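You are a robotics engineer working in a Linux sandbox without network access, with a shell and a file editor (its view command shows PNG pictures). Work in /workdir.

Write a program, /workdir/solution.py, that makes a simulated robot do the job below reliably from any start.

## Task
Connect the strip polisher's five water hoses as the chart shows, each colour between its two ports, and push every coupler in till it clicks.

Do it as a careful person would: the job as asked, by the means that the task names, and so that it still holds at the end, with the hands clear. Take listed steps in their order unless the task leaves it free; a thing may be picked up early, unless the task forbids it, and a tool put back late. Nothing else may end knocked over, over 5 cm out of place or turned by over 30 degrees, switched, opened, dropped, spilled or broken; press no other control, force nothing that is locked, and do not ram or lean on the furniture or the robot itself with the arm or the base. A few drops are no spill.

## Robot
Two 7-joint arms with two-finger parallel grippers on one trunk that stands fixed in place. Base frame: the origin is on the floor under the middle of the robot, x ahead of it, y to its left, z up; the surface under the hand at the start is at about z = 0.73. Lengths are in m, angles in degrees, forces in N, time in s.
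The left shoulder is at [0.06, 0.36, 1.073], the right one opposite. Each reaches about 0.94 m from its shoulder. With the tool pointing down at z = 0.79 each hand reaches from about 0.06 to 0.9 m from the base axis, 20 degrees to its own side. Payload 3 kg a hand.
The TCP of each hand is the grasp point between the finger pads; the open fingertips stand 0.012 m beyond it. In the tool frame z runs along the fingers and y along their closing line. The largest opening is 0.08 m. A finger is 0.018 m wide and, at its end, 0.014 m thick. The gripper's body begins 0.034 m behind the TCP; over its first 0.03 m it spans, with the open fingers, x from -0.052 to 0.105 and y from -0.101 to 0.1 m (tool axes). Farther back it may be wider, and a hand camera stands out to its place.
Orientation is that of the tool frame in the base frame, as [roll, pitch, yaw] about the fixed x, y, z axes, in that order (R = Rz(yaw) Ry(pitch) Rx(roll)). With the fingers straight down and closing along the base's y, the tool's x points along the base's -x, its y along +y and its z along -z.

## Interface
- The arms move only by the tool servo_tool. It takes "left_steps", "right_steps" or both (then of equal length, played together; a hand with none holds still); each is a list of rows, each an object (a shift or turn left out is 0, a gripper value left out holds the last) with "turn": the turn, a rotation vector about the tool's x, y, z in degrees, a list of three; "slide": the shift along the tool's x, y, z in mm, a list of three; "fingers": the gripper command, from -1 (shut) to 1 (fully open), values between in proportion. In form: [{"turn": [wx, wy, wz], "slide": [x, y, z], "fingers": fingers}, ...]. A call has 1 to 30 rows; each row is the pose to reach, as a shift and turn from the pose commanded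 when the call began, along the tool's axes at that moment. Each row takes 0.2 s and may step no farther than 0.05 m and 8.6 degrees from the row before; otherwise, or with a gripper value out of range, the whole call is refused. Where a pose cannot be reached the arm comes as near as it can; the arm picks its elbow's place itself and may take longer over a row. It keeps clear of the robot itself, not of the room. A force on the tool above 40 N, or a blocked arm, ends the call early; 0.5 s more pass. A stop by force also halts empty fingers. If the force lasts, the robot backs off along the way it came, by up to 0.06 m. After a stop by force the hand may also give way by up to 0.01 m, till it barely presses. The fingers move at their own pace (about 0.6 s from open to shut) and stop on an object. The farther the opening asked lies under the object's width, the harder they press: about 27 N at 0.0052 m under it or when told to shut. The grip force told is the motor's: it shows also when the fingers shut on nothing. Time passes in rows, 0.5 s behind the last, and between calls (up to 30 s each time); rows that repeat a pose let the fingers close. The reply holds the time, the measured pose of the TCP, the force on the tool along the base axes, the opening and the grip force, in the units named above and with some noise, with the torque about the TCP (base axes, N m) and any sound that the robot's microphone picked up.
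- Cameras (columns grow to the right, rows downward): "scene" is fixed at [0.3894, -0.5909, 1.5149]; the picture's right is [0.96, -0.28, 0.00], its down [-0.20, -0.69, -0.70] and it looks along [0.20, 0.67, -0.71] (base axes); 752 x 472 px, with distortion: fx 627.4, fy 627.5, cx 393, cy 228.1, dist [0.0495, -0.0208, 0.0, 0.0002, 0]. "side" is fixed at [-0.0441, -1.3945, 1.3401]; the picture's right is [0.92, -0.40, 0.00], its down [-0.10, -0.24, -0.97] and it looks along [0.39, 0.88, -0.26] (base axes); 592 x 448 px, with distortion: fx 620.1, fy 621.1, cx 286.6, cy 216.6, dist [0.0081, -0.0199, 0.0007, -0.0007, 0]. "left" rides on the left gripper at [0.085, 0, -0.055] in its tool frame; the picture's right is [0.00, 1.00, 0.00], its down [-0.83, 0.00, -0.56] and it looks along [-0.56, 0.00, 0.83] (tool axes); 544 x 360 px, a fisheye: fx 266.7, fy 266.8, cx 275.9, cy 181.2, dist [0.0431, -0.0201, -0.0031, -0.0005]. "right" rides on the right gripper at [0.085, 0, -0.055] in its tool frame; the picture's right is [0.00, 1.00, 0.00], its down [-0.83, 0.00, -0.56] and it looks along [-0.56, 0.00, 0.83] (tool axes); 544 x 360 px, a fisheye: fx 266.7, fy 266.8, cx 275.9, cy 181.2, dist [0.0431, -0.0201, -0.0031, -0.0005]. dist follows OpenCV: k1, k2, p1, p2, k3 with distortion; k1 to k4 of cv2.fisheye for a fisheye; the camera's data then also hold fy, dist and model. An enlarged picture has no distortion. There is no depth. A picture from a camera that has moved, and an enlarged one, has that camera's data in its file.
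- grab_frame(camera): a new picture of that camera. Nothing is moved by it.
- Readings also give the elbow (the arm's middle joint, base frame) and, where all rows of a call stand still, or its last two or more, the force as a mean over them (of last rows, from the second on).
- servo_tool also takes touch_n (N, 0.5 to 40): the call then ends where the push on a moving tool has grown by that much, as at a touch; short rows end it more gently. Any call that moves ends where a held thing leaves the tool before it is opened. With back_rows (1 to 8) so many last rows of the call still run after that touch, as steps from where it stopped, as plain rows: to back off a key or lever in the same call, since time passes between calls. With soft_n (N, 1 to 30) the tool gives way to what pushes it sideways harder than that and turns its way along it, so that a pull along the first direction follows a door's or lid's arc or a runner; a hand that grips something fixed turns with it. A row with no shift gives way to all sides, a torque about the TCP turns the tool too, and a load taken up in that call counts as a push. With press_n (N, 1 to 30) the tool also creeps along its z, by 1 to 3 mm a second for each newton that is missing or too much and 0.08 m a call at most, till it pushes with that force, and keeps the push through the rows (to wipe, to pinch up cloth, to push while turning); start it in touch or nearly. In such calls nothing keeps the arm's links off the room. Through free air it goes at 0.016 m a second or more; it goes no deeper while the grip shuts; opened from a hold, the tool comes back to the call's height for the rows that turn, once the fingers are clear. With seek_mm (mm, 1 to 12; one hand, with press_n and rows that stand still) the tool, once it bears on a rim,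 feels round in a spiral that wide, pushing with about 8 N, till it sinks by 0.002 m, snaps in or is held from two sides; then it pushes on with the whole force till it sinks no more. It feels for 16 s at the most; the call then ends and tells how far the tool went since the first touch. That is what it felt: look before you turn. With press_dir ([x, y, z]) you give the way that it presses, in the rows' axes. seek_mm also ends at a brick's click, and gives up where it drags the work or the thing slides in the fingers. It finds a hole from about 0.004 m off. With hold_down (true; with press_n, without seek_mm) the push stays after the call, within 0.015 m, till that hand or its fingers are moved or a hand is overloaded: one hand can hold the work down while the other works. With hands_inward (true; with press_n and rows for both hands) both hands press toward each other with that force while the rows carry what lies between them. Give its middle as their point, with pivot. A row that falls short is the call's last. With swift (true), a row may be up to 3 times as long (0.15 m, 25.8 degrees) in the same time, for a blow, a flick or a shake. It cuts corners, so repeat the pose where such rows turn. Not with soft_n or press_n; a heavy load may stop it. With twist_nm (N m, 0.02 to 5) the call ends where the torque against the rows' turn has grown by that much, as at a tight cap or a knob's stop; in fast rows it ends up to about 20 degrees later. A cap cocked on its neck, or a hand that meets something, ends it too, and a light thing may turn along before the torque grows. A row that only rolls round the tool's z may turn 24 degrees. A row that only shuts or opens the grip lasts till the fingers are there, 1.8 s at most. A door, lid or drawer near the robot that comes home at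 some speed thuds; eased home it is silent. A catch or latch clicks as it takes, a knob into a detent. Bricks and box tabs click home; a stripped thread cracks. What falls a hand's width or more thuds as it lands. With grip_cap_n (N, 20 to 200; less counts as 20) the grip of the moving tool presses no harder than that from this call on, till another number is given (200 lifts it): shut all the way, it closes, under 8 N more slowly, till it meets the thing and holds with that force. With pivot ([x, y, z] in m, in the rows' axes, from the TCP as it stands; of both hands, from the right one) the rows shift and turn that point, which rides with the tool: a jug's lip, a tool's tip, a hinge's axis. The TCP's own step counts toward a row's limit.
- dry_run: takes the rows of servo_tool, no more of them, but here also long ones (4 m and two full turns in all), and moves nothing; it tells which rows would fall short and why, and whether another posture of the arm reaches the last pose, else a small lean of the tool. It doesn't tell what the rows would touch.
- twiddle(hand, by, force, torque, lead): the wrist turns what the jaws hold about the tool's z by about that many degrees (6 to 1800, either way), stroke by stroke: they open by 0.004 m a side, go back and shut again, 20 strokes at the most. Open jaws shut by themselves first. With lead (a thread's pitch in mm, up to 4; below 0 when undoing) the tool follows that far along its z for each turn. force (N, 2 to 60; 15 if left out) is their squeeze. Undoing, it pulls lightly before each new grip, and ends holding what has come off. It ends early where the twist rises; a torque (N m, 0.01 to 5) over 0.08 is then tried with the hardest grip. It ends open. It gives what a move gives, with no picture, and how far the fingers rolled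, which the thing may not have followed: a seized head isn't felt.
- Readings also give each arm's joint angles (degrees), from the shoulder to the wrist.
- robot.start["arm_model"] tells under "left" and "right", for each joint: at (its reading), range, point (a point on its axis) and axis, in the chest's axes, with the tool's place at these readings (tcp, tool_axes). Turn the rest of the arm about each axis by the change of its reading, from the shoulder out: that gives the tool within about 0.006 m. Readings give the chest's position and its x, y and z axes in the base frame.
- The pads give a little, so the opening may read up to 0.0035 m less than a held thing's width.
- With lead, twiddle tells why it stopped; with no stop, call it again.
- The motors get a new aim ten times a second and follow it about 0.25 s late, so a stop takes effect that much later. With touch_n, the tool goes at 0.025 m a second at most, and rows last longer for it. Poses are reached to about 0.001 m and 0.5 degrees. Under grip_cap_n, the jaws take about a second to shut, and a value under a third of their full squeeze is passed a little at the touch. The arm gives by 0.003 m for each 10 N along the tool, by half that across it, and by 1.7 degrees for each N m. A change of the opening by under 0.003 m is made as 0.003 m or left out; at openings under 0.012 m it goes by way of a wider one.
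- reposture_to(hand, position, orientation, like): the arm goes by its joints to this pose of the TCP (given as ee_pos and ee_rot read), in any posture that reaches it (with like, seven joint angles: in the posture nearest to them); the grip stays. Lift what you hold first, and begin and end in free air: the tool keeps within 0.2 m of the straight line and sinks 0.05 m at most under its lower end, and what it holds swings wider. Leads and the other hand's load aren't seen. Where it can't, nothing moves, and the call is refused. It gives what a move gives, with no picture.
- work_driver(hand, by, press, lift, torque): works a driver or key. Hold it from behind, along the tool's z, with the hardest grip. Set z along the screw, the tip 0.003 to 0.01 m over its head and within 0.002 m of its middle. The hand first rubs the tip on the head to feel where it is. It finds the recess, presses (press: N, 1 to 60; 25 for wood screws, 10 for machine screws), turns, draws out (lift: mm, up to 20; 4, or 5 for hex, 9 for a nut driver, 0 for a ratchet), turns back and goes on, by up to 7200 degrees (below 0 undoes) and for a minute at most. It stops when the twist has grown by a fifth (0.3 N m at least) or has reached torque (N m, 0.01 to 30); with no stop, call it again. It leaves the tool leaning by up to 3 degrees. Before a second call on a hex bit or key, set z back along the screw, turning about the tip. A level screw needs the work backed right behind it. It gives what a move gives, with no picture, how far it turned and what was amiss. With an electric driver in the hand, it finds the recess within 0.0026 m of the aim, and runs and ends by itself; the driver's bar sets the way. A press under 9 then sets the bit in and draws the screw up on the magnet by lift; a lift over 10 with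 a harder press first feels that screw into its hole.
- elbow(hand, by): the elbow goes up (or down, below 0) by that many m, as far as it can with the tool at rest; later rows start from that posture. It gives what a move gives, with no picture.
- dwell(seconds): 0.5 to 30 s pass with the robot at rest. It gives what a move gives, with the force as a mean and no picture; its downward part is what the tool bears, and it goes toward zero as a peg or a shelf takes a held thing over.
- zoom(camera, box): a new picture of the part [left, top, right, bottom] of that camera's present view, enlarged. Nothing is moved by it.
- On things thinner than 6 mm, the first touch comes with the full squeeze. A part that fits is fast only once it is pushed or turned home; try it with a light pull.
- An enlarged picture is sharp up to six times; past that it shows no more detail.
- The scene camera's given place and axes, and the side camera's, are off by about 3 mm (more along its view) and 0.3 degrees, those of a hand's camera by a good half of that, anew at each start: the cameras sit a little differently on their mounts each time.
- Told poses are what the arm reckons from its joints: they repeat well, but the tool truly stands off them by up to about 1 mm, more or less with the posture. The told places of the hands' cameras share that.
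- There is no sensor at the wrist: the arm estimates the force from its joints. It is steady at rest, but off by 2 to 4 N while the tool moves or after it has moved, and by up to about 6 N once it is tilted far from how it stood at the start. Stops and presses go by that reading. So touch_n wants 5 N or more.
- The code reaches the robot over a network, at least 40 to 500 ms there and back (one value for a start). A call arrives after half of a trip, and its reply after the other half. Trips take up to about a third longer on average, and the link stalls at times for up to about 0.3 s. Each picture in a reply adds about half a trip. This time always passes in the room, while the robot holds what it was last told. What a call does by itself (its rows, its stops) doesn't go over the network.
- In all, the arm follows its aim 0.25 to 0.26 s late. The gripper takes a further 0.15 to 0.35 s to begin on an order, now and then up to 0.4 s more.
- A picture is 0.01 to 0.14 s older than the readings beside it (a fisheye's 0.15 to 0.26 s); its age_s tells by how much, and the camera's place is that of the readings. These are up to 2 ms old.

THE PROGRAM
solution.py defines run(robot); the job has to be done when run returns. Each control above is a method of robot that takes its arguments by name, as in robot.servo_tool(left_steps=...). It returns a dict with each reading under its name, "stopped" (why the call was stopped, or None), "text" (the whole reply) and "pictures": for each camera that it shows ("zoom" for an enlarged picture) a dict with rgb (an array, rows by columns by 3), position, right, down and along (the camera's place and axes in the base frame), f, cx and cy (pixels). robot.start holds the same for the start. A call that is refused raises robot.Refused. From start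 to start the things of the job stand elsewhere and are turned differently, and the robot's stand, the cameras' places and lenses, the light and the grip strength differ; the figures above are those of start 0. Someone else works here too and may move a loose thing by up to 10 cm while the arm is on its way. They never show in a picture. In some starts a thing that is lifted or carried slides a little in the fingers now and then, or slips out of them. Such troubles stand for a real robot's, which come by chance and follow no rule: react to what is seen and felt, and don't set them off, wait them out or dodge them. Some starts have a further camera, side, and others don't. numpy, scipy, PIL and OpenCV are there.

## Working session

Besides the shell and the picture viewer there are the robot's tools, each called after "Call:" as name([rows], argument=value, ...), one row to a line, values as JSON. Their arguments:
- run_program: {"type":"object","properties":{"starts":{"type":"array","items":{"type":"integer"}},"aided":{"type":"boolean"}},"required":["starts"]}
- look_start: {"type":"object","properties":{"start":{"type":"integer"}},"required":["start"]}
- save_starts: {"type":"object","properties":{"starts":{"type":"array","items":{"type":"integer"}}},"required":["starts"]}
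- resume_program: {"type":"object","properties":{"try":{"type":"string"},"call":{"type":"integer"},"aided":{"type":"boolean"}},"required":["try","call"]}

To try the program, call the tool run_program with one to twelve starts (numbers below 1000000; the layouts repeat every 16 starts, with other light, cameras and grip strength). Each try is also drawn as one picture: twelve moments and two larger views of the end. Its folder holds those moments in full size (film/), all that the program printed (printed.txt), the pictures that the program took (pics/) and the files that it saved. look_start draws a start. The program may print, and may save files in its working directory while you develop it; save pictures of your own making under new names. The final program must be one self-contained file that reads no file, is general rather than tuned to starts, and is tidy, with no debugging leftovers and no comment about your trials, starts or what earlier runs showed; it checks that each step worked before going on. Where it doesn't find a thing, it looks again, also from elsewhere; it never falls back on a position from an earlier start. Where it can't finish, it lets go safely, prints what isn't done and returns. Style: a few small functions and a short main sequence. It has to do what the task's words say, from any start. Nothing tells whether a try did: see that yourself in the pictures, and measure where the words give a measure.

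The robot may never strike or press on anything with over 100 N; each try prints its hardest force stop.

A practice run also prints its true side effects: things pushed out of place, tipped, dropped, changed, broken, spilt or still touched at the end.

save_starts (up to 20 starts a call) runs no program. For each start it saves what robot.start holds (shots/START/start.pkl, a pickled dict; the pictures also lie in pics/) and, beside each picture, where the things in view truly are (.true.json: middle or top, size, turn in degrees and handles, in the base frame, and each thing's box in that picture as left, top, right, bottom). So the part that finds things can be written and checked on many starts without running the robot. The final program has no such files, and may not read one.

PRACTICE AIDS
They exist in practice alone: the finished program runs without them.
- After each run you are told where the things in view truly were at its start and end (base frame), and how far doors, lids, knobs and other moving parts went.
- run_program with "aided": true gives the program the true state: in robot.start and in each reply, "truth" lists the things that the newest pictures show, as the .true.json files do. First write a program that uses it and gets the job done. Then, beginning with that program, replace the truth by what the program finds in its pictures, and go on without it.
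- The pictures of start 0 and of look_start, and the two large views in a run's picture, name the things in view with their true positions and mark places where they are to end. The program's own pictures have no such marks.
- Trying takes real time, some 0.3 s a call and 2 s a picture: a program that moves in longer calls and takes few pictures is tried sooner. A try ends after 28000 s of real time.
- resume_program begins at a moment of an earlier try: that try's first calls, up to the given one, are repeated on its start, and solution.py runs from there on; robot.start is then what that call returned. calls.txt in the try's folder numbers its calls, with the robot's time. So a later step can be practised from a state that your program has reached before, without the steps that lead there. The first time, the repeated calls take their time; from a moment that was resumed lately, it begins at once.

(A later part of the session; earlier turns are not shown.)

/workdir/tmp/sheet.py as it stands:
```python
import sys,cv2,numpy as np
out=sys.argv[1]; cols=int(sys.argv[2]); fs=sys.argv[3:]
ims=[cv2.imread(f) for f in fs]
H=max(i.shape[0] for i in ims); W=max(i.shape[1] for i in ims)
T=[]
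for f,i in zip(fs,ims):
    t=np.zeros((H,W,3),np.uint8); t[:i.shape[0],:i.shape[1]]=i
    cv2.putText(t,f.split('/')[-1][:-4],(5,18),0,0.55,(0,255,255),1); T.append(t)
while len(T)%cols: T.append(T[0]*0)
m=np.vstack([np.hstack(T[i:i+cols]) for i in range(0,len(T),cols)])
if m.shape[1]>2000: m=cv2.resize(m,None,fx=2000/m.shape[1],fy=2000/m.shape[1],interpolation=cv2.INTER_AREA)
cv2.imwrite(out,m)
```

View /workdir/tmp/a.png

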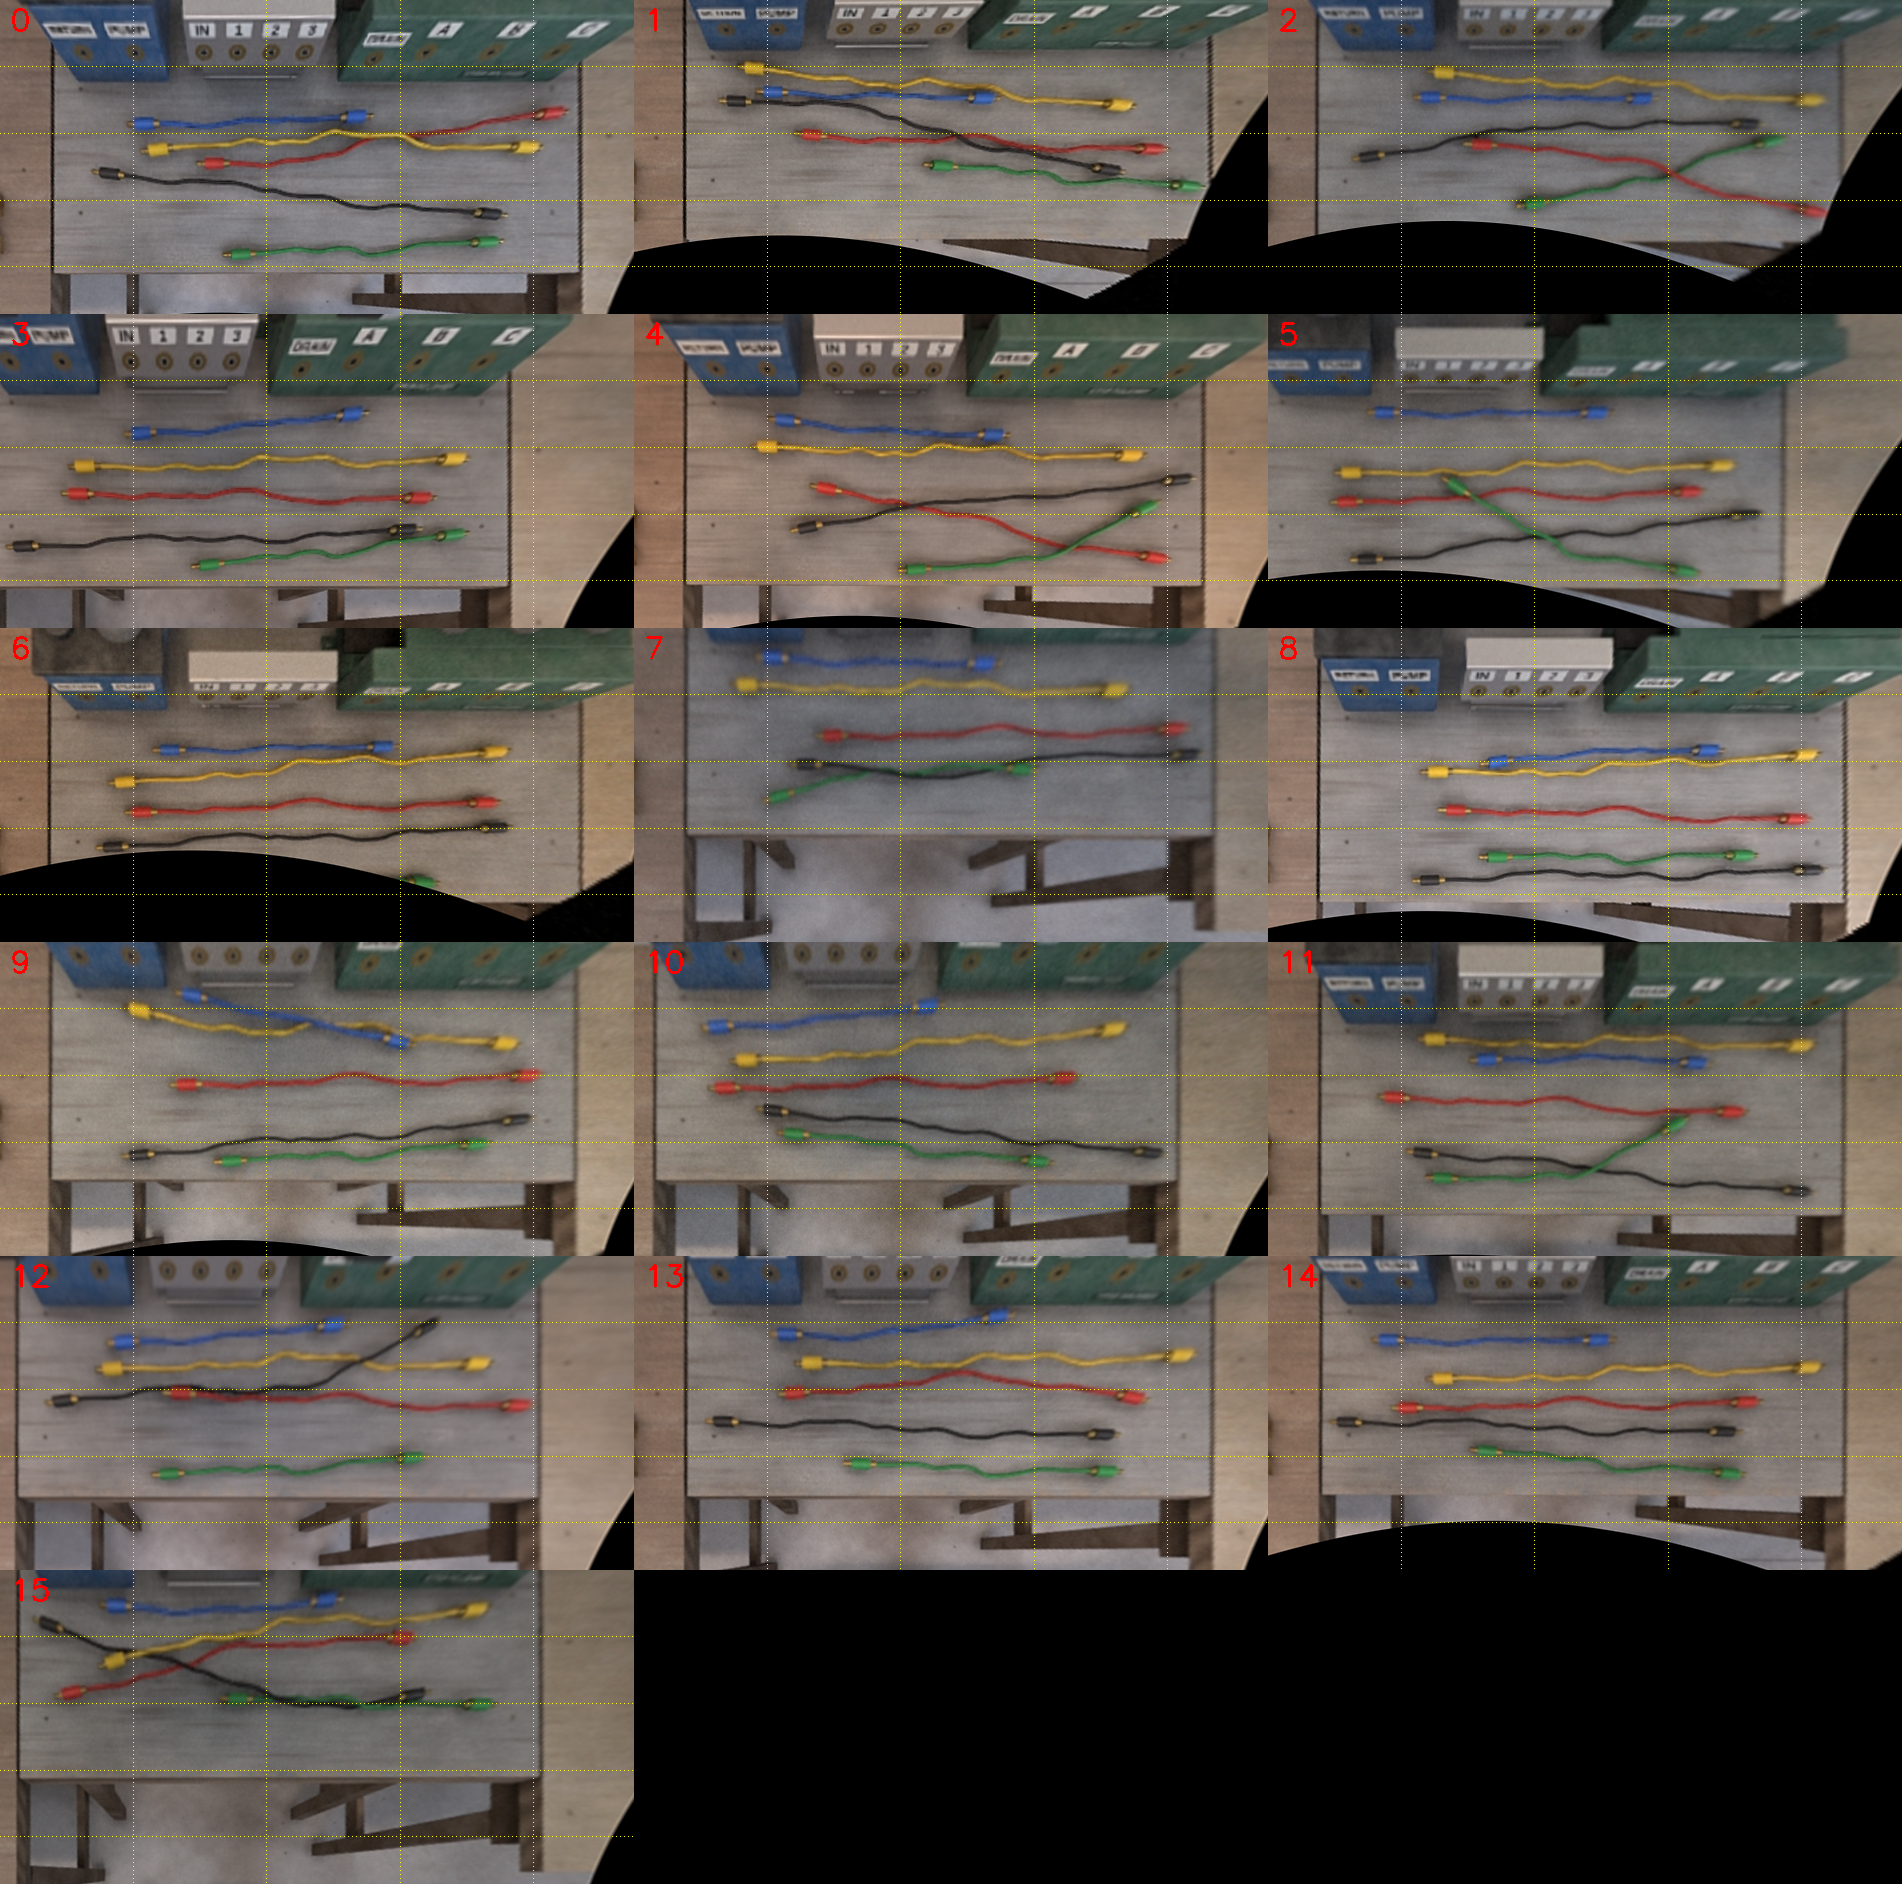

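```bash
cd /workdir; cat > tmp/base2.py <<'E'
import numpy as np, cv2, pickle
from scipy.spatial.transform import Rotation as Rot
np.set_printoptions(precision=4,suppress=True,linewidth=200)

def hrot(heading,tilt,roll):
    return Rot.from_euler('ZYZ',[heading,180-tilt,roll],degrees=True)

class Hand:
    """pose = x,y,z,heading,tilt,roll ; roll 0: camera trails, +-180: camera leads"""
    def __init__(s,robot,side):
        s.robot=robot; s.side=side; s.read(robot.start); s.sync()
        s.pose=np.r_[s.p,0,0,0]
    def read(s,r):
        s.r=r; s.p=np.array(r[s.side+'_ee_pos']); s.R=Rot.from_euler('xyz',r[s.side+'_ee_rot'],degrees=True)
        s.F=np.array(r[s.side+'_force']); s.q=r[s.side+'_joint angles']; s.w=r[s.side+'_opening']
    def sync(s): s.cp=s.p.copy(); s.cR=s.R
    def rows(s,poses,f=None):
        out=[]
        for q in poses:
            row=dict(slide=list(1000*s.cR.inv().apply(q[:3]-s.cp)),turn=list((s.cR.inv()*hrot(*q[3:])).as_rotvec(degrees=True)))
            if f is not None: row['fingers']=float(np.clip(f/0.04-1,-1,1))
            out.append(row)
        return out
    def go(s,p=None,ang=None,f=None,step=0.03,hold=0,say=True,**kw):
        goal=np.r_[s.pose[:3] if p is None else p, s.pose[3:] if ang is None else ang]
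        d=goal-s.pose
        n=int(max(np.linalg.norm(d[:3])/step,np.abs(d[3:]).sum()/7.5))+1
        poses=[s.pose+d*i/n for i in range(1,n+1)]+[goal]*hold
        for i in range(0,len(poses),22):
            part=poses[i:i+22]
            r=s.robot.servo_tool(**{s.side+'_steps':s.rows(part,f)},**kw); s.read(r)
            s.pose=part[-1].copy(); s.cp=s.pose[:3].copy(); s.cR=hrot(*s.pose[3:])
            extra=[l for l in r['text'].split('\n') if not l.startswith(('left_','right_','chest','t:')) and 'joints allow' not in l]
            if say: print(s.side,'t',r['t'],'goal',s.pose,'err',(s.p-s.cp)*1000,round(np.degrees((s.R.inv()*s.cR).magnitude()),1),'F',s.F,'w',s.w,r[s.side+'_grasp_force'],'q',s.q,r['stopped'],extra)
            if r['stopped'] or kw.get('press_n'):
                s.sync(); s.pose[:3]=s.p; break
        return r

def couplers(r,col):
    T=r['truth']; T=T['things'] if isinstance(T,dict) else T
    hose=[t for t in T if t['name']==col+' hose']
    out=[]
    for t in T:
        if t['name']==col+' coupler':
            c=np.array(t['centre']); e=min((np.array(k) for k in hose[0]['corners']),key=lambda k:abs(np.linalg.norm(k-c)-.0225)) if hose else c
            out.append((c,np.degrees(np.arctan2(*(c-e)[1::-1])),t))
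    return sorted(out,key=lambda a:-a[0][1])
def dirv(h): return np.array([np.cos(np.radians(h)),np.sin(np.radians(h)),0])
E
cat tmp/base2.py > solution.py; cat >> solution.py <<'E'

def run(robot):
    L=Hand(robot,'left'); R=Hand(robot,'right')
    log=[]
    def pic(cam,box=None):
        r=robot.zoom(camera=cam,box=box) if box else robot.grab_frame(camera=cam)
        log.append(r); pickle.dump(log,open('log.pkl','wb'))
        print('pic',cam,list(r), [(c,round(h),t['tilt']) for c,h,t in couplers(r,'black')] if 'truth' in r else None)
        return r
    (c,h,_),(c2,h2,_)=couplers(robot.start,'black')
    g=c-0.008*dirv(h); g[2]=0.7465
    L.go(g+[0,0,.12],[h,0,180],f=0.03)
    L.go(g+[0,0,.06],[h,35,180],hold=2)
    pic('left')
    L.go(g+[0,0,.01])
    L.go(g-[0,0,.004],touch_n=5)
    L.go(L.p+[0,0,.0015],hold=2)
    L.go(f=0,hold=4)
    pic('left',[200,180,350,330])
    L.go(L.pose[:3]+[0,0,.06])
    pic('left',[200,180,350,330])
    port=np.array([0.68,0.451,0.78])
    tcp=port+[-0.0325-0.02,0,0.008]
    L.go(tcp+[-.03,0,.02],[0,35,180])
    L.go(tcp,hold=3)
    pic('left'); pic('left',[200,160,350,310]); pic('side',[230,200,310,280])
    for i in range(14):
        r=L.go(L.pose[:3]+[0.003,0,0],hold=2)
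        if np.linalg.norm(L.F)>25 or r['stopped']: break
    print(r['text'], [k for k in r])
    pic('left',[200,160,350,310]); pic('side',[230,200,310,280])
    L.go(f=0.03,hold=3)
    L.go(L.pose[:3]+[-.03,0,.08])
    pic('left'); pic('scene')
    g=c2-0.008*dirv(h2); g[2]=0.7465
    R.go(g+[0,0,.12],[h2,0,0],f=0.03)
    R.go(g+[0,0,.06],[h2,20,0],hold=2)
    pic('right')
    R.go(g+[0,0,.01])
    R.go(g-[0,0,.004],touch_n=5)
    R.go(R.p+[0,0,.0015],hold=2)
    R.go(f=0,hold=4)
    R.go(R.pose[:3]+[0,0,.06])
    port=np.array([0.68,0.065,0.77])
    tcp=port+[-0.0325-0.02,0,0.008]
    R.go(tcp+[-.03,0,.02],[0,20,0])
    R.go(tcp,hold=3)
    pic('right'); pic('right',[200,160,350,310]); pic('scene')
E
```

```text
(no output)
```

Call:
run_program(starts=[0], aided=true)

```text
start 0: the program ran to its end; ended at 64 s after 49 calls; force stops 0; side effects: none; picture: runs/004_start0/film.png
truly, at the start (base frame, m): blue hose middle [0.618, 0.231, 0.734]; blue coupler middle [0.613, 0.388, 0.738], turned -5.0 degrees; blue coupler middle [0.623, 0.074, 0.738], turned -4.0 degrees; yellow hose middle [0.587, 0.096, 0.735]; yellow coupler middle [0.574, 0.368, 0.738], turned 7.0 degrees; yellow coupler middle [0.577, -0.176, 0.738], turned 19.0 degrees; red hose middle [0.587, 0.036, 0.734]; red coupler middle [0.554, 0.286, 0.738], turned 0.0 degrees; red coupler middle [0.627, -0.213, 0.738], turned 6.0 degrees; black hose middle [0.509, 0.159, 0.734]; black coupler middle [0.539, 0.44, 0.738], turned -7.0 degrees; black coupler middle [0.479, -0.123, 0.738], turned -8.0 degrees; green hose middle [0.428, 0.065, 0.734]; green coupler middle [0.42, 0.247, 0.738], turned -2.0 degrees; green coupler middle [0.438, -0.117, 0.738], turned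 -3.0 degrees
truly, at the end (base frame, m): blue hose middle [0.618, 0.231, 0.734]; blue coupler middle [0.613, 0.388, 0.738], turned -5.0 degrees; blue coupler middle [0.623, 0.074, 0.738], turned -4.0 degrees; yellow hose middle [0.587, 0.096, 0.735]; yellow coupler middle [0.574, 0.368, 0.738], turned 7.0 degrees; yellow coupler middle [0.577, -0.176, 0.738], turned 19.0 degrees; red hose middle [0.587, 0.036, 0.734]; red coupler middle [0.554, 0.286, 0.738], turned 0.0 degrees; red coupler middle [0.627, -0.213, 0.738], turned 6.0 degrees; black hose middle [0.512, 0.264, 0.745]; black coupler middle [0.666, 0.454, 0.782], turned 15.0 degrees; black coupler middle [0.48, -0.006, 0.738], turned 176.0 degrees; green hose middle [0.428, 0.065, 0.734]; green coupler middle [0.42, 0.247, 0.738], turned -2.0 degrees; green coupler middle [0.438, -0.117, 0.738], turned -3.0 degrees; stepped cheek middle [0.608, 0.732, 0.823], turned -90.0 degrees
297 0.1 q [55.0, 11.6, -23.7, 140.3, 10.2, 29.4, 118.2] None []
right t 50.6 goal [  0.4797  -0.115    0.8065 -94.9697  20.       0.    ] err [-0.093   0.1301 -0.5   ] 0.2 F [ 0.1  0.  -0.7] w 0.0297 0.1 q [86.1, 35.9, -49.1, 130.0, 18.9, 41.0, 118.6] None []
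pic right ['stopped', 'text', 'taken', 'truth', 'pictures'] [(array([0.666, 0.454, 0.782]), 0, 91), (array([ 0.48 , -0.006,  0.738]), -85, 90)]
right t 51.9 goal [  0.4797  -0.115    0.7565 -94.9697  20.       0.    ] err [-0.293  -0.9699 -0.2   ] 0.1 F [-1.4 -0.6 -0.5] w 0.0297 0.1 q [86.7, 46.5, -47.6, 127.2, 32.2, 39.3, 111.1] None []
right t 53.4 goal [  0.4797  -0.115    0.7425 -94.9697  20.       0.    ] err [ 0.507  -0.1699  1.9   ] 0.2 F [-1.8 -0.2 -0.9] w 0.0297 0.0 q [87.7, 49.8, -48.1, 126.1, 36.7, 39.7, 108.5] stopped in row 1 (right hand): the force on the tool changed by as much as was asked; the commanded pose now lies on the row's line, as far along as the tool got ["stopped in row 1 (right hand): the force on the tool changed by as much as was asked; the commanded pose now lies on the row's line, as far along as the tool got"]
right t 54.6 goal [  0.4802  -0.1152   0.7459 -94.9697  20.       0.    ] err [-0.3  0.1 -0.3] 0.2 F [-1.9  0.  -1.6] w 0.0297 0.1 q [87.7, 49.7, -48.2, 126.1, 36.6, 39.8, 108.5] None []
right t 57.0 goal [  0.4802  -0.1152   0.7459 -94.9697  20.       0.    ] err [-0.2  0.  -0.3] 0.2 F [-2.   0.  -1.5] w 0.0 20.5 q [87.7, 49.7, -48.2, 126.1, 36.6, 39.8, 108.5] None []
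right t 58.0 goal [  0.4802  -0.1152   0.8059 -94.9697  20.       0.    ] err [-1.2  0.3 -0.4] 0.1 F [-0.6  1.4 -1.7] w 0.0 21.4 q [96.0, 45.3, -58.3, 128.7, 34.0, 45.9, 108.2] None []
right t 61.4 goal [ 0.5975  0.065   0.798   0.     20.      0.    ] err [-1.   0.7  0.2] 0.2 F [-2.7 -0.2 -0.5] w 0.0 20.9 q [68.5, 47.1, -29.1, 105.7, 17.7, 18.2, 33.9] None []
right t 63.0 goal [ 0.6275  0.065   0.778   0.     20.      0.    ] err [-1.   0.5 -0.4] 0.2 F [-1.7  0.6  0.7] w 0.0 21.4 q [63.8, 52.2, -26.9, 98.8, 18.1, 19.2, 32.7] None []
pic right ['stopped', 'text', 'taken', 'truth', 'pictures'] [(array([0.666, 0.454, 0.782]), 0, 91), (array([ 0.48 , -0.006,  0.738]), -85, 90)]
pic right ['stopped', 'text', '3.29 times; it has an f, cx and cy of its own', 'truth', 'pictures'] [(array([0.666, 0.454, 0.782]), 0, 91), (array([ 0.48 , -0.006,  0.738]), -85, 90)]
pic scene ['stopped', 'text', 'taken', 'truth', 'pictures'] [(array([0.666, 0.454, 0.782]), 0, 91), (array([ 0.48 , -0.006,  0.738]), -85, 90)]
```

```bash
cd /workdir; d=$(ls -d runs/* | tail -1); cat $d/printed.txt | cut -c1-330; ls $d/pics/*.png
```

```text
left t 5.0 goal [  0.5023   0.3697   0.9482  51.9629   0.     110.    ] err [-0.432   0.2205  0.1333] 0.2 F [-0.2 -0.1 -0.2] w 0.0304 0.1 q [7.7, -6.9, -9.1, 146.9, -1.6, 40.0, -58.3] None []
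left t 8.4 goal [  0.5383   0.432    0.8665  85.0303   0.     180.    ] err [-0.507   0.0699 -0.3   ] 0.2 F [-1.6  1.3  1.9] w 0.0304 0.1 q [2.7, 10.5, -10.9, 140.7, 4.0, 29.2, -106.5] None []
left t 10.5 goal [  0.5383   0.432    0.8065  85.0303  35.     180.    ] err [-0.407  -0.1301 -0.1   ] 0.2 F [1.6 1.4 2.1] w 0.0304 0.2 q [32.5, 25.4, -34.1, 137.4, -49.9, 28.0, -47.5] None []
pic left ['stopped', 'text', 'taken', 'truth', 'pictures'] [(array([0.539, 0.44 , 0.738]), 85, 90), (array([ 0.479, -0.123,  0.738]), -95, 90)]
left t 11.7 goal [  0.5383   0.432    0.7565  85.0303  35.     180.    ] err [-0.007   0.0699 -0.2   ] 0.2 F [-0.5 -0.5  1.6] w 0.0304 0.1 q [31.2, 34.5, -32.7, 134.4, -50.5, 22.6, -43.1] None []
left t 13.1 goal [  0.5383   0.432    0.7425  85.0303  35.     180.    ] err [ 0.393  -0.1301  2.2   ] 0.2 F [1.6 1.  2.8] w 0.0304 0.7 q [31.0, 36.6, -32.3, 133.6, -50.7, 21.3, -42.1] stopped in row 1 (left hand): the force on the tool changed by as much as was asked; the commanded pose now lies on the row's line, as far along 
left t 14.3 goal [  0.5387   0.4319   0.7462  85.0303  35.     180.    ] err [-0.8  0.1  0. ] 0.3 F [0.2 1.7 2.5] w 0.0304 0.1 q [31.2, 36.3, -32.7, 133.9, -51.3, 21.1, -42.1] None []
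left t 16.5 goal [  0.5387   0.4319   0.7462  85.0303  35.     180.    ] err [-0.8  0.1  0. ] 0.3 F [0.6 1.  2.5] w 0.0151 27.2 q [31.2, 36.3, -32.7, 133.9, -51.3, 21.1, -42.1] None []
pic left ['stopped', 'text', '3.20 times; it has an f, cx and cy of its own', 'truth', 'pictures'] [(array([0.538, 0.44 , 0.738]), 85, 90), (array([ 0.479, -0.123,  0.738]), -95, 90)]
left t 18.0 goal [  0.5387   0.4319   0.8062  85.0303  35.     180.    ] err [-0.7  0.8 -0.1] 0.3 F [ 0.5 -0.1  0.7] w 0.0151 26.6 q [31.9, 25.3, -33.6, 137.5, -50.8, 27.8, -47.2] None []
pic left ['stopped', 'text', '3.20 times; it has an f, cx and cy of its own', 'truth', 'pictures'] [(array([0.538, 0.44 , 0.798]), 85, 90), (array([ 0.479, -0.115,  0.738]), -98, 90)]
left t 21.2 goal [  0.5975   0.451    0.808    0.      35.     180.    ] err [-0.7  0.5  0.4] 0.1 F [-0.2 -1.   0.2] w 0.0151 27.3 q [-41.2, 32.9, 25.9, 119.5, -163.2, 2.7, -40.1] None []
left t 22.8 goal [  0.6275   0.451    0.788    0.      35.     180.    ] err [-1.   0.  -0.6] 0.1 F [ 1.  -0.3 -0.3] w 0.0151 27.5 q [-39.9, 39.2, 24.5, 113.5, -154.4, 2.9, -50.7] None []
pic left ['stopped', 'text', 'taken', 'truth', 'pictures'] [(array([0.634, 0.451, 0.779]), -2, 90), (array([ 0.482, -0.017,  0.738]), -82, 90)]
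pic left ['stopped', 'text', '3.29 times; it has an f, cx and cy of its own', 'truth', 'pictures'] [(array([0.634, 0.451, 0.779]), -2, 90), (array([ 0.482, -0.017,  0.738]), -82, 90)]
pic side ['stopped', 'text', '5.64 times; it has an f, cx and cy of its own', 'truth', 'pictures'] [(array([0.634, 0.452, 0.78 ]), 0, 90), (array([ 0.482, -0.017,  0.738]), -82, 90)]
left t 24.6 goal [  0.6305   0.451    0.788    0.      35.     180.    ] err [-0.6  0.1  0.3] 0.1 F [-0.7 -0.3 -1.6] w 0.0151 26.9 q [-39.2, 39.4, 23.9, 112.8, -153.8, 2.5, -51.0] None []
left t 25.8 goal [  0.6335   0.451    0.788    0.      35.     180.    ] err [-0.4  0.3  0.6] 0.0 F [-0.5  1.   0.5] w 0.0151 27.3 q [-40.0, 39.9, 24.5, 112.5, -151.2, 2.6, -54.4] None []
left t 27.0 goal [  0.6365   0.451    0.788    0.      35.     180.    ] err [-0.8 -0.5  0.4] 0.1 F [ 0.2  1.2 -0.9] w 0.0151 27.2 q [-41.0, 40.5, 25.3, 112.5, -148.3, 2.9, -58.0] None []
left t 28.2 goal [  0.6395   0.451    0.788    0.      35.     180.    ] err [-0.5  0.4  0.4] 0.0 F [ 0.8  0.  -1.1] w 0.0151 26.4 q [-40.4, 40.7, 24.7, 111.8, -147.8, 2.5, -58.3] None []
left t 29.4 goal [  0.6425   0.451    0.788    0.      35.     180.    ] err [-0.4  0.4  0.3] 0.1 F [-2.1 -0.5  0.7] w 0.0151 27.3 q [-41.3, 41.3, 25.4, 111.6, -144.9, 2.8, -62.0] None []
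left t 30.6 goal [  0.6455   0.451    0.788    0.      35.     180.    ] err [-0.4 -0.8  0.3] 0.1 F [ 1.5  1.  -1. ] w 0.0151 27.0 q [-40.6, 41.5, 24.9, 111.0, -144.3, 2.6, -62.2] None []
left t 32.0 goal [  0.6485   0.451    0.788    0.      35.     180.    ] err [-1.   1.5  0.8] 0.3 F [-3.9  4.   2. ] w 0.0151 27.3 q [-40.5, 41.7, 24.7, 110.4, -144.3, 2.2, -62.5] None []
left t 33.2 goal [  0.6515   0.451    0.788    0.      35.     180.    ] err [-1.5  2.5  1.5] 0.2 F [-4.9  3.9  2.4] w 0.0151 27.0 q [-39.8, 41.8, 23.9, 109.9, -143.6, 1.9, -62.8] None []
left t 34.4 goal [  0.6545   0.451    0.788    0.      35.     180.    ] err [-2.1  2.4  1.6] 0.2 F [-7.8  7.1  3.2] w 0.0151 26.7 q [-39.2, 41.9, 23.4, 109.4, -143.1, 1.6, -63.1] None []
left t 35.6 goal [  0.6575   0.451    0.788    0.      35.     180.    ] err [-3.5  2.4  1.6] 0.2 F [-11.1   4.4   2.4] w 0.0151 27.6 q [-38.6, 42.0, 22.8, 108.9, -142.6, 1.2, -63.4] None []
left t 36.9 goal [  0.6605   0.451    0.788    0.      35.     180.    ] err [-5.4  2.4  1.7] 0.2 F [-16.1   4.4   3.7] w 0.0151 27.2 q [-38.1, 42.0, 22.3, 108.6, -142.2, 0.9, -63.6] None []
left t 38.1 goal [  0.6635   0.451    0.788    0.      35.     180.    ] err [-4.2  2.4  1.5] 0.3 F [-10.3   4.3   2.8] w 0.0151 27.1 q [-37.1, 42.3, 21.4, 107.7, -141.3, 0.3, -64.0] None ['heard: snap']
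left t 39.3 goal [  0.6665   0.451    0.788    0.      35.     180.    ] err [-7.2  2.4  1.6] 0.4 F [-17.5   3.5   4.5] w 0.0151 26.7 q [-36.6, 42.3, 20.8, 107.5, -140.9, -0.2, -64.2] None []
left t 40.5 goal [  0.6695   0.451    0.788    0.      35.     180.    ] err [-10.1   2.4   1.7] 0.6 F [-25.7   5.6   5.6] w 0.0151 26.7 q [-35.9, 42.2, 20.0, 107.3, -140.3, -0.6, -64.4] None []
t: 40.5
left_ee_pos: [0.6594, 0.4534, 0.7897]
left_ee_rot: [180.0, -34.4, -0.2]
left_force: [-25.7, 5.6, 5.6]
left_mean force: [-25.45, 5.45, 5.58]
left_moment: [-0.32, 0.33, 0.19]
left_opening: 0.0151
left_grasp_force: 26.7
left_joint angles: [-35.9, 42.2, 20.0, 107.3, -140.3, -0.6, -64.4]
left_elbow: [0.295, 0.4951, 1.2549]
right_ee_pos: [0.644, -0.099, 1.1138]
right_ee_rot: [-180.0, 0.1, 180.0]
right_force: [-1.1, -0.2, 0.7]
right_mean force: [-1.14, -0.31, 0.76]
right_moment: [0.09, -0.13, -0.09]
right_opening: 0.0799
right_grasp_force: 0.0
right_joint angles: [19.0, 15.0, 5.8, 92.5, -1.6, 72.5, 25.1]
right_elbow: [0.2101, -0.2998, 1.357]
left joints allow a turn about the tool's z of: [170.0, -250.0]
chest position: [-0.0009, -0.0, 1.0731]
chest axes: [[1.0, 0.0, 0.0007], [0.0, 1.0, 0.0], [-0.0007, 0.0, 1.0]] ['stopped', 'text', 't', 'left_ee_pos', 'left_ee_rot', 'left_force', 'left_mean force', 'left_moment', 'left_opening', 'left_grasp_force', 'left_joint angles', 'left_elbow', 'right_ee_pos', 'right_ee_rot', 'right_force', 'right_mean force', 'right_moment', 'r
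pic left ['stopped', 'text', '3.29 times; it has an f, cx and cy of its own', 'truth', 'pictures'] [(array([0.666, 0.454, 0.782]), 0, 91), (array([ 0.48 , -0.006,  0.738]), -85, 90)]
pic side ['stopped', 'text', '5.64 times; it has an f, cx and cy of its own', 'truth', 'pictures'] [(array([0.666, 0.454, 0.782]), 0, 91), (array([ 0.48 , -0.006,  0.738]), -85, 90)]
left t 44.0 goal [  0.6695   0.451    0.788    0.      35.     180.    ] err [-10.1   2.4   1.8] 0.7 F [ 1.6  0.3 -1.2] w 0.0302 0.0 q [-36.0, 42.1, 20.1, 107.5, -140.3, -0.6, -64.4] None []
left t 45.3 goal [  0.6395   0.451    0.868    0.      35.     180.    ] err [-0.6 -0.5  0.7] 0.1 F [ 2.4 -0.2  0.3] w 0.0302 0.0 q [-33.8, 28.8, 16.5, 114.6, -136.1, -6.4, -64.0] None []
pic left ['stopped', 'text', 'taken', 'truth', 'pictures'] [(array([0.666, 0.454, 0.782]), 0, 91), (array([ 0.48 , -0.006,  0.738]), -85, 90)]
pic scene ['stopped', 'text', 'taken', 'truth', 'pictures'] [(array([0.666, 0.454, 0.782]), 0, 91), (array([ 0.48 , -0.006,  0.738]), -85, 90)]
right t 49.0 goal [  0.4797  -0.115    0.8665 -94.9697   0.       0.    ] err [-0.193  -0.0699 -0.3   ] 0.5 F [-1.1 -0.8 -0.3] w 0.0297 0.1 q [55.0, 11.6, -23.7, 140.3, 10.2, 29.4, 118.2] None []
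right t 50.6 goal [  0.4797  -0.115    0.8065 -94.9697  20.       0.    ] err [-0.093   0.1301 -0.5   ] 0.2 F [ 0.1  0.  -0.7] w 0.0297 0.1 q [86.1, 35.9, -49.1, 130.0, 18.9, 41.0, 118.6] None []
pic right ['stopped', 'text', 'taken', 'truth', 'pictures'] [(array([0.666, 0.454, 0.782]), 0, 91), (array([ 0.48 , -0.006,  0.738]), -85, 90)]
right t 51.9 goal [  0.4797  -0.115    0.7565 -94.9697  20.       0.    ] err [-0.293  -0.9699 -0.2   ] 0.1 F [-1.4 -0.6 -0.5] w 0.0297 0.1 q [86.7, 46.5, -47.6, 127.2, 32.2, 39.3, 111.1] None []
right t 53.4 goal [  0.4797  -0.115    0.7425 -94.9697  20.       0.    ] err [ 0.507  -0.1699  1.9   ] 0.2 F [-1.8 -0.2 -0.9] w 0.0297 0.0 q [87.7, 49.8, -48.1, 126.1, 36.7, 39.7, 108.5] stopped in row 1 (right hand): the force on the tool changed by as much as was asked; the commanded pose now lies on the row's line, as far al
right t 54.6 goal [  0.4802  -0.1152   0.7459 -94.9697  20.       0.    ] err [-0.3  0.1 -0.3] 0.2 F [-1.9  0.  -1.6] w 0.0297 0.1 q [87.7, 49.7, -48.2, 126.1, 36.6, 39.8, 108.5] None []
right t 57.0 goal [  0.4802  -0.1152   0.7459 -94.9697  20.       0.    ] err [-0.2  0.  -0.3] 0.2 F [-2.   0.  -1.5] w 0.0 20.5 q [87.7, 49.7, -48.2, 126.1, 36.6, 39.8, 108.5] None []
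right t 58.0 goal [  0.4802  -0.1152   0.8059 -94.9697  20.       0.    ] err [-1.2  0.3 -0.4] 0.1 F [-0.6  1.4 -1.7] w 0.0 21.4 q [96.0, 45.3, -58.3, 128.7, 34.0, 45.9, 108.2] None []
right t 61.4 goal [ 0.5975  0.065   0.798   0.     20.      0.    ] err [-1.   0.7  0.2] 0.2 F [-2.7 -0.2 -0.5] w 0.0 20.9 q [68.5, 47.1, -29.1, 105.7, 17.7, 18.2, 33.9] None []
right t 63.0 goal [ 0.6275  0.065   0.778   0.     20.      0.    ] err [-1.   0.5 -0.4] 0.2 F [-1.7  0.6  0.7] w 0.0 21.4 q [63.8, 52.2, -26.9, 98.8, 18.1, 19.2, 32.7] None []
pic right ['stopped', 'text', 'taken', 'truth', 'pictures'] [(array([0.666, 0.454, 0.782]), 0, 91), (array([ 0.48 , -0.006,  0.738]), -85, 90)]
pic right ['stopped', 'text', '3.29 times; it has an f, cx and cy of its own', 'truth', 'pictures'] [(array([0.666, 0.454, 0.782]), 0, 91), (array([ 0.48 , -0.006,  0.738]), -85, 90)]
pic scene ['stopped', 'text', 'taken', 'truth', 'pictures'] [(array([0.666, 0.454, 0.782]), 0, 91), (array([ 0.48 , -0.006,  0.738]), -85, 90)]
runs/004_start0/pics/000_left.png
runs/004_start0/pics/000_right.png
runs/004_start0/pics/000_scene.png
runs/004_start0/pics/000_side.png
runs/004_start0/pics/006_left.png
runs/004_start0/pics/012_zoom.png
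runs/004_start0/pics/014_zoom.png
runs/004_start0/pics/018_left.png
runs/004_start0/pics/019_zoom.png
runs/004_start0/pics/020_zoom.png
runs/004_start0/pics/038_zoom.png
runs/004_start0/pics/039_zoom.png
runs/004_start0/pics/042_left.png
runs/004_start0/pics/043_scene.png
runs/004_start0/pics/047_right.png
runs/004_start0/pics/057_right.png
runs/004_start0/pics/058_zoom.png
runs/004_start0/pics/059_scene.png
```

```bash
cd /workdir/runs/004_start0/pics; python3 /workdir/tmp/sheet.py /workdir/tmp/a.png 3 006_left.png 012_zoom.png 014_zoom.png 018_left.png 019_zoom.png 020_zoom.png 038_zoom.png 039_zoom.png 043_scene.png
```

```text
(no output)
```

View /workdir/tmp/a.png

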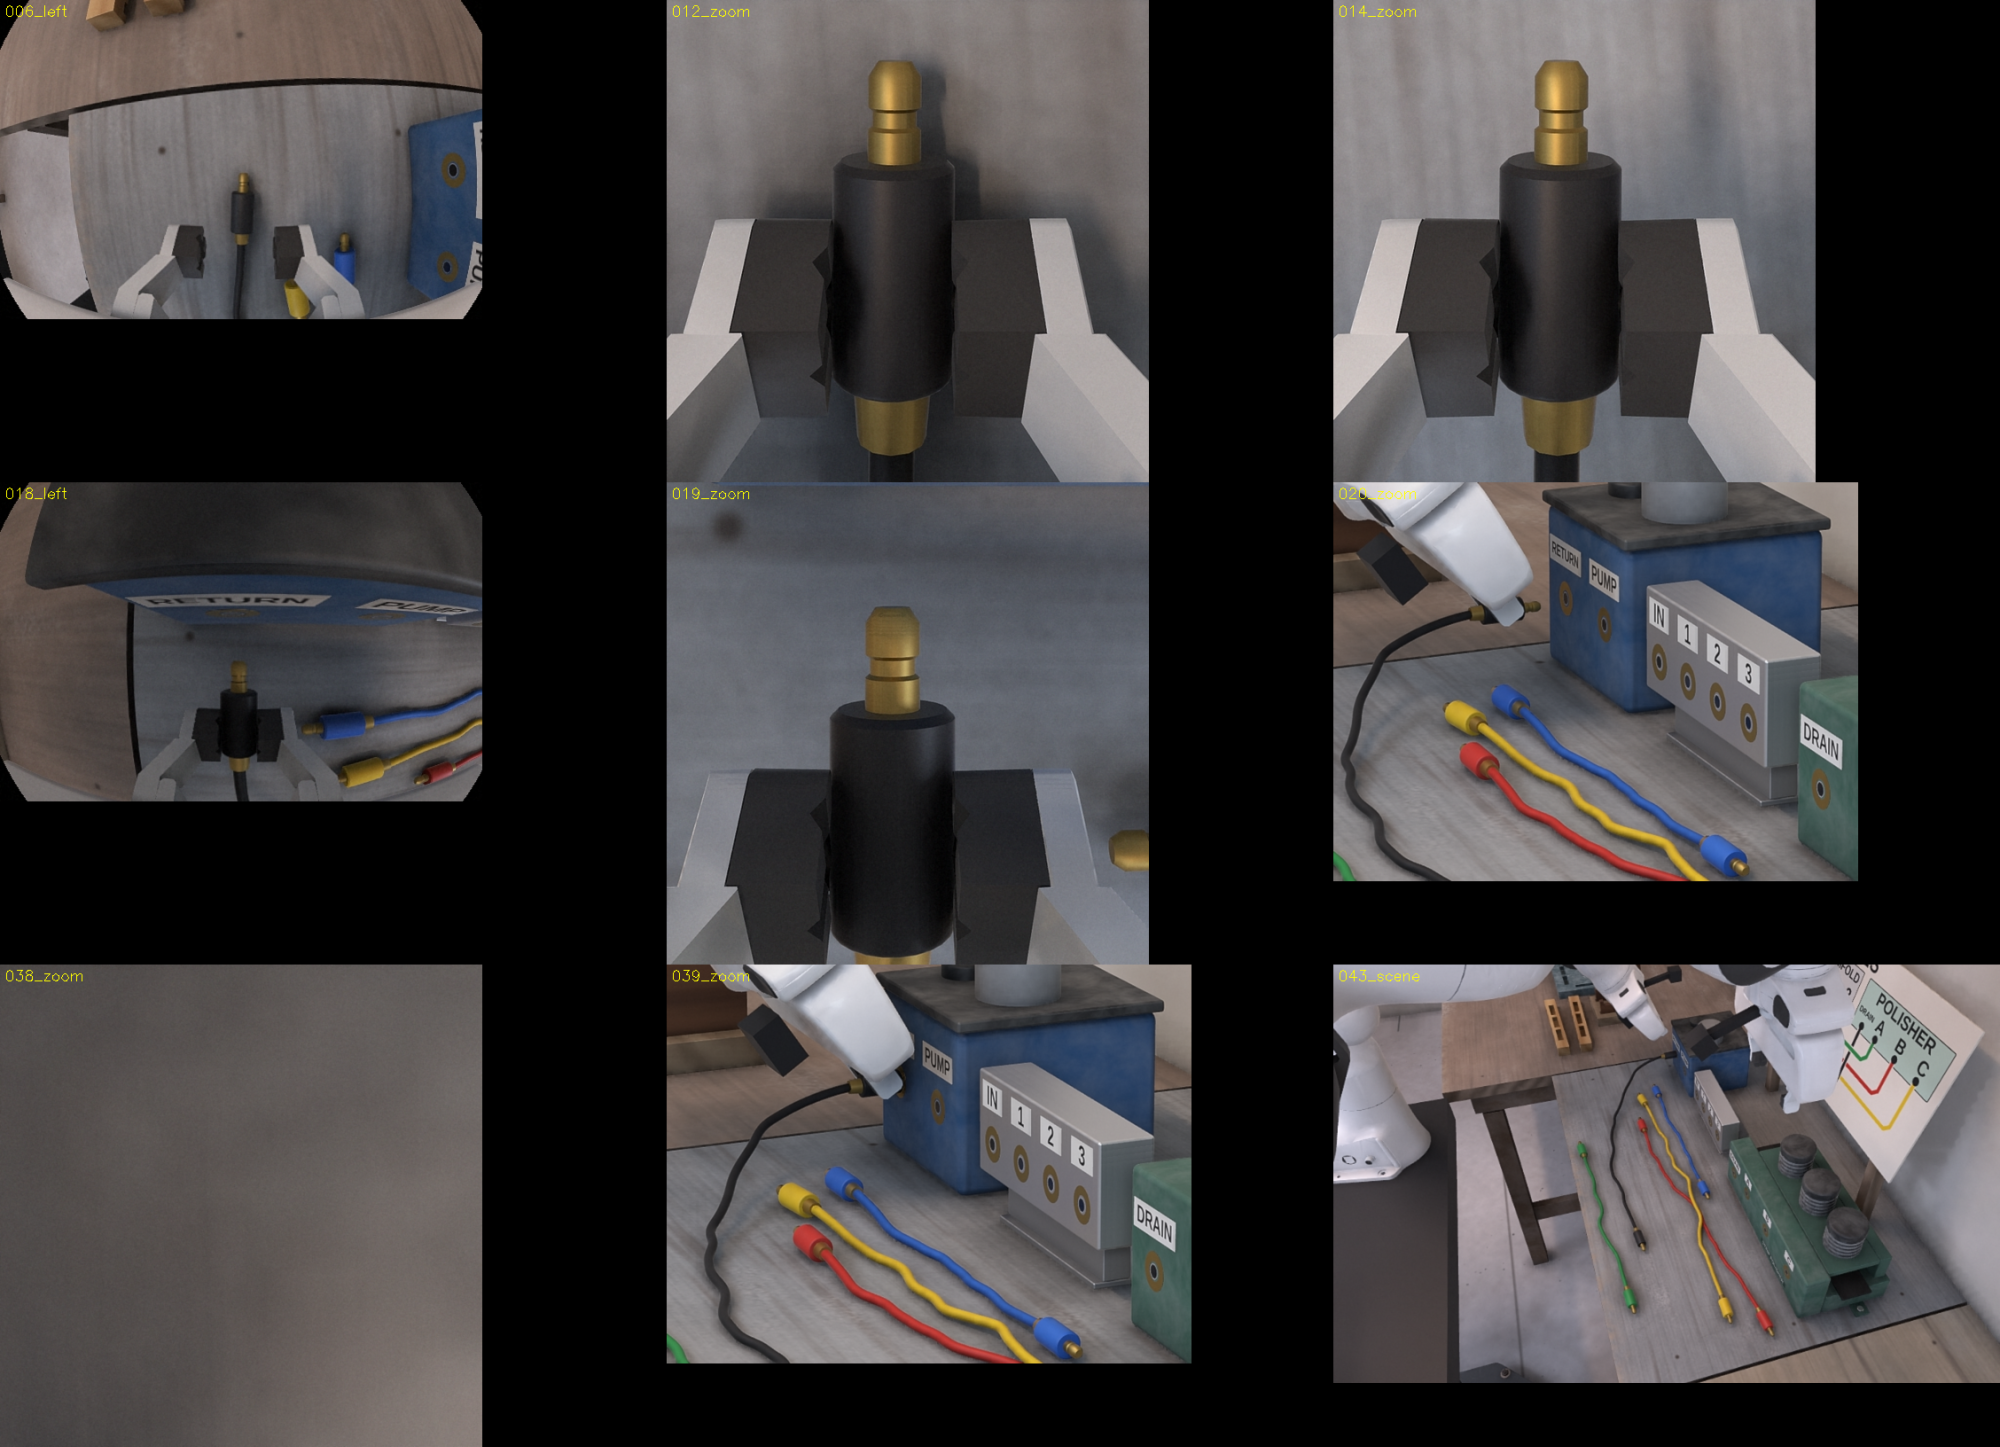

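```bash
cd /workdir; cat >> tmp/base2.py <<'E'

class Exp:
    def __init__(s,robot,off=(0,0)):
        s.robot=robot; s.L=Hand(robot,'left'); s.R=Hand(robot,'right'); s.log=[]
        ys=dict(RETURN=.454,PUMP=.384,IN=.294,P1=.250,P2=.206,P3=.162,DRAIN=.066,A=.003,B=-.083,C=-.168)
        s.port={k:np.array([.68+off[0],y+off[1],.772 if k=='DRAIN' else .782]) for k,y in ys.items()}
    def pic(s,cam,box=None):
        r=s.robot.zoom(camera=cam,box=box) if box else s.robot.grab_frame(camera=cam)
        s.log.append(r); pickle.dump(s.log,open('log.pkl','wb')); return r
    def state(s,cam='scene'):
        r=s.pic(cam); out={}
        for col in ('blue','yellow','red','black','green'):
            out[col]=couplers(r,col); print('   ',col,[(c.tolist(),round(h),t['tilt']) for c,h,t in out[col]])
        return out
    def home(s,H):
        sg=1 if H.side=='left' else -1
        H.go([H.pose[0]-.03,H.pose[1],max(.9,H.pose[2])],say=False)
        roll=H.pose[5]
        H.go([.5,H.pose[1],.95],[90*np.sign(roll),H.pose[4],roll],say=False)
        H.go([.45,.1+.25*sg,1.0],[90*np.sign(roll),0,roll])
    def rake(s,H,x,y,x2,w=0.0,tilt=40):
        roll=H.pose[5]
        H.go([x-.06,y,.9],[H.pose[3],tilt,roll],f=w,say=False)
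        H.go([x-.03,y,.80],[0,tilt,roll],f=w)
        H.go([x,y,.76],say=False)
        H.go([x,y,.742],touch_n=5)
        H.go(H.p+[0,0,.0015],say=False)
        H.go([x2,y,H.pose[2]],step=0.01)
        H.go([x2+.003,y,.80],say=False)
    def grasp(s,H,c,h,w=.024):
        roll=H.pose[5]
        g=c-0.008*dirv(h); g[2]=0.7465
        H.go(g+[0,0,.15],[h,H.pose[4],roll],f=w,say=False)
        H.go(g+[0,0,.06],[h,35,roll],hold=1)
        s.pic(H.side)
        H.go(g+[0,0,.015],say=False)
        H.go(g-[0,0,.004],touch_n=5)
        H.go(H.p+[0,0,.001],say=False)
        H.go(f=0,hold=3)
        H.go(H.pose[:3]+[0,0,.06],say=False)
    def insert(s,H,name):
        tcp=s.port[name]+[-0.0325-0.02,0,0.008]
        H.go(tcp+[-.04,0,.02],[0,35,H.pose[5]])
        H.go(tcp+[.015,0,0],hold=1)
        H.go(tcp+[.042,0,0],step=0.002,hold=2)
        H.go(tcp+[.033,0,0],say=False)
        H.go(f=0.026,hold=3,say=False)
        H.go(H.pose[:3]+[-.03,0,.05],say=False)
E
cat tmp/base2.py > solution.py; cat >> solution.py <<'E'

def run(robot):
    E=Exp(robot); L,R=E.L,E.R
    L.go([.45,.35,1.0],[90,0,180]); R.go([.45,-.2,1.0],[-90,0,-180])
    E.rake(L,.637,.35,.56)
    E.home(L); S=E.state('left'); E.pic('side',[180,170,400,350])
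    E.rake(L,.645,.10,.56)
    E.home(L); S=E.state('left'); E.pic('side',[180,170,400,350])
    c,h,_=S['blue'][0]
    E.grasp(L,c,h)
    E.pic('left')
    E.insert(L,'PUMP')
    E.home(L); S=E.state('left'); E.pic('side',[180,170,400,350])
    c,h,_=S['blue'][1]
    L.go(None,[0,0,0]); L.go(None,[-90,0,-180])
    E.grasp(L,c,h)
    E.pic('left')
    E.insert(L,'IN')
    E.home(L); S=E.state('left'); E.pic('side',[180,170,400,350])
E
```

```text
(no output)
```

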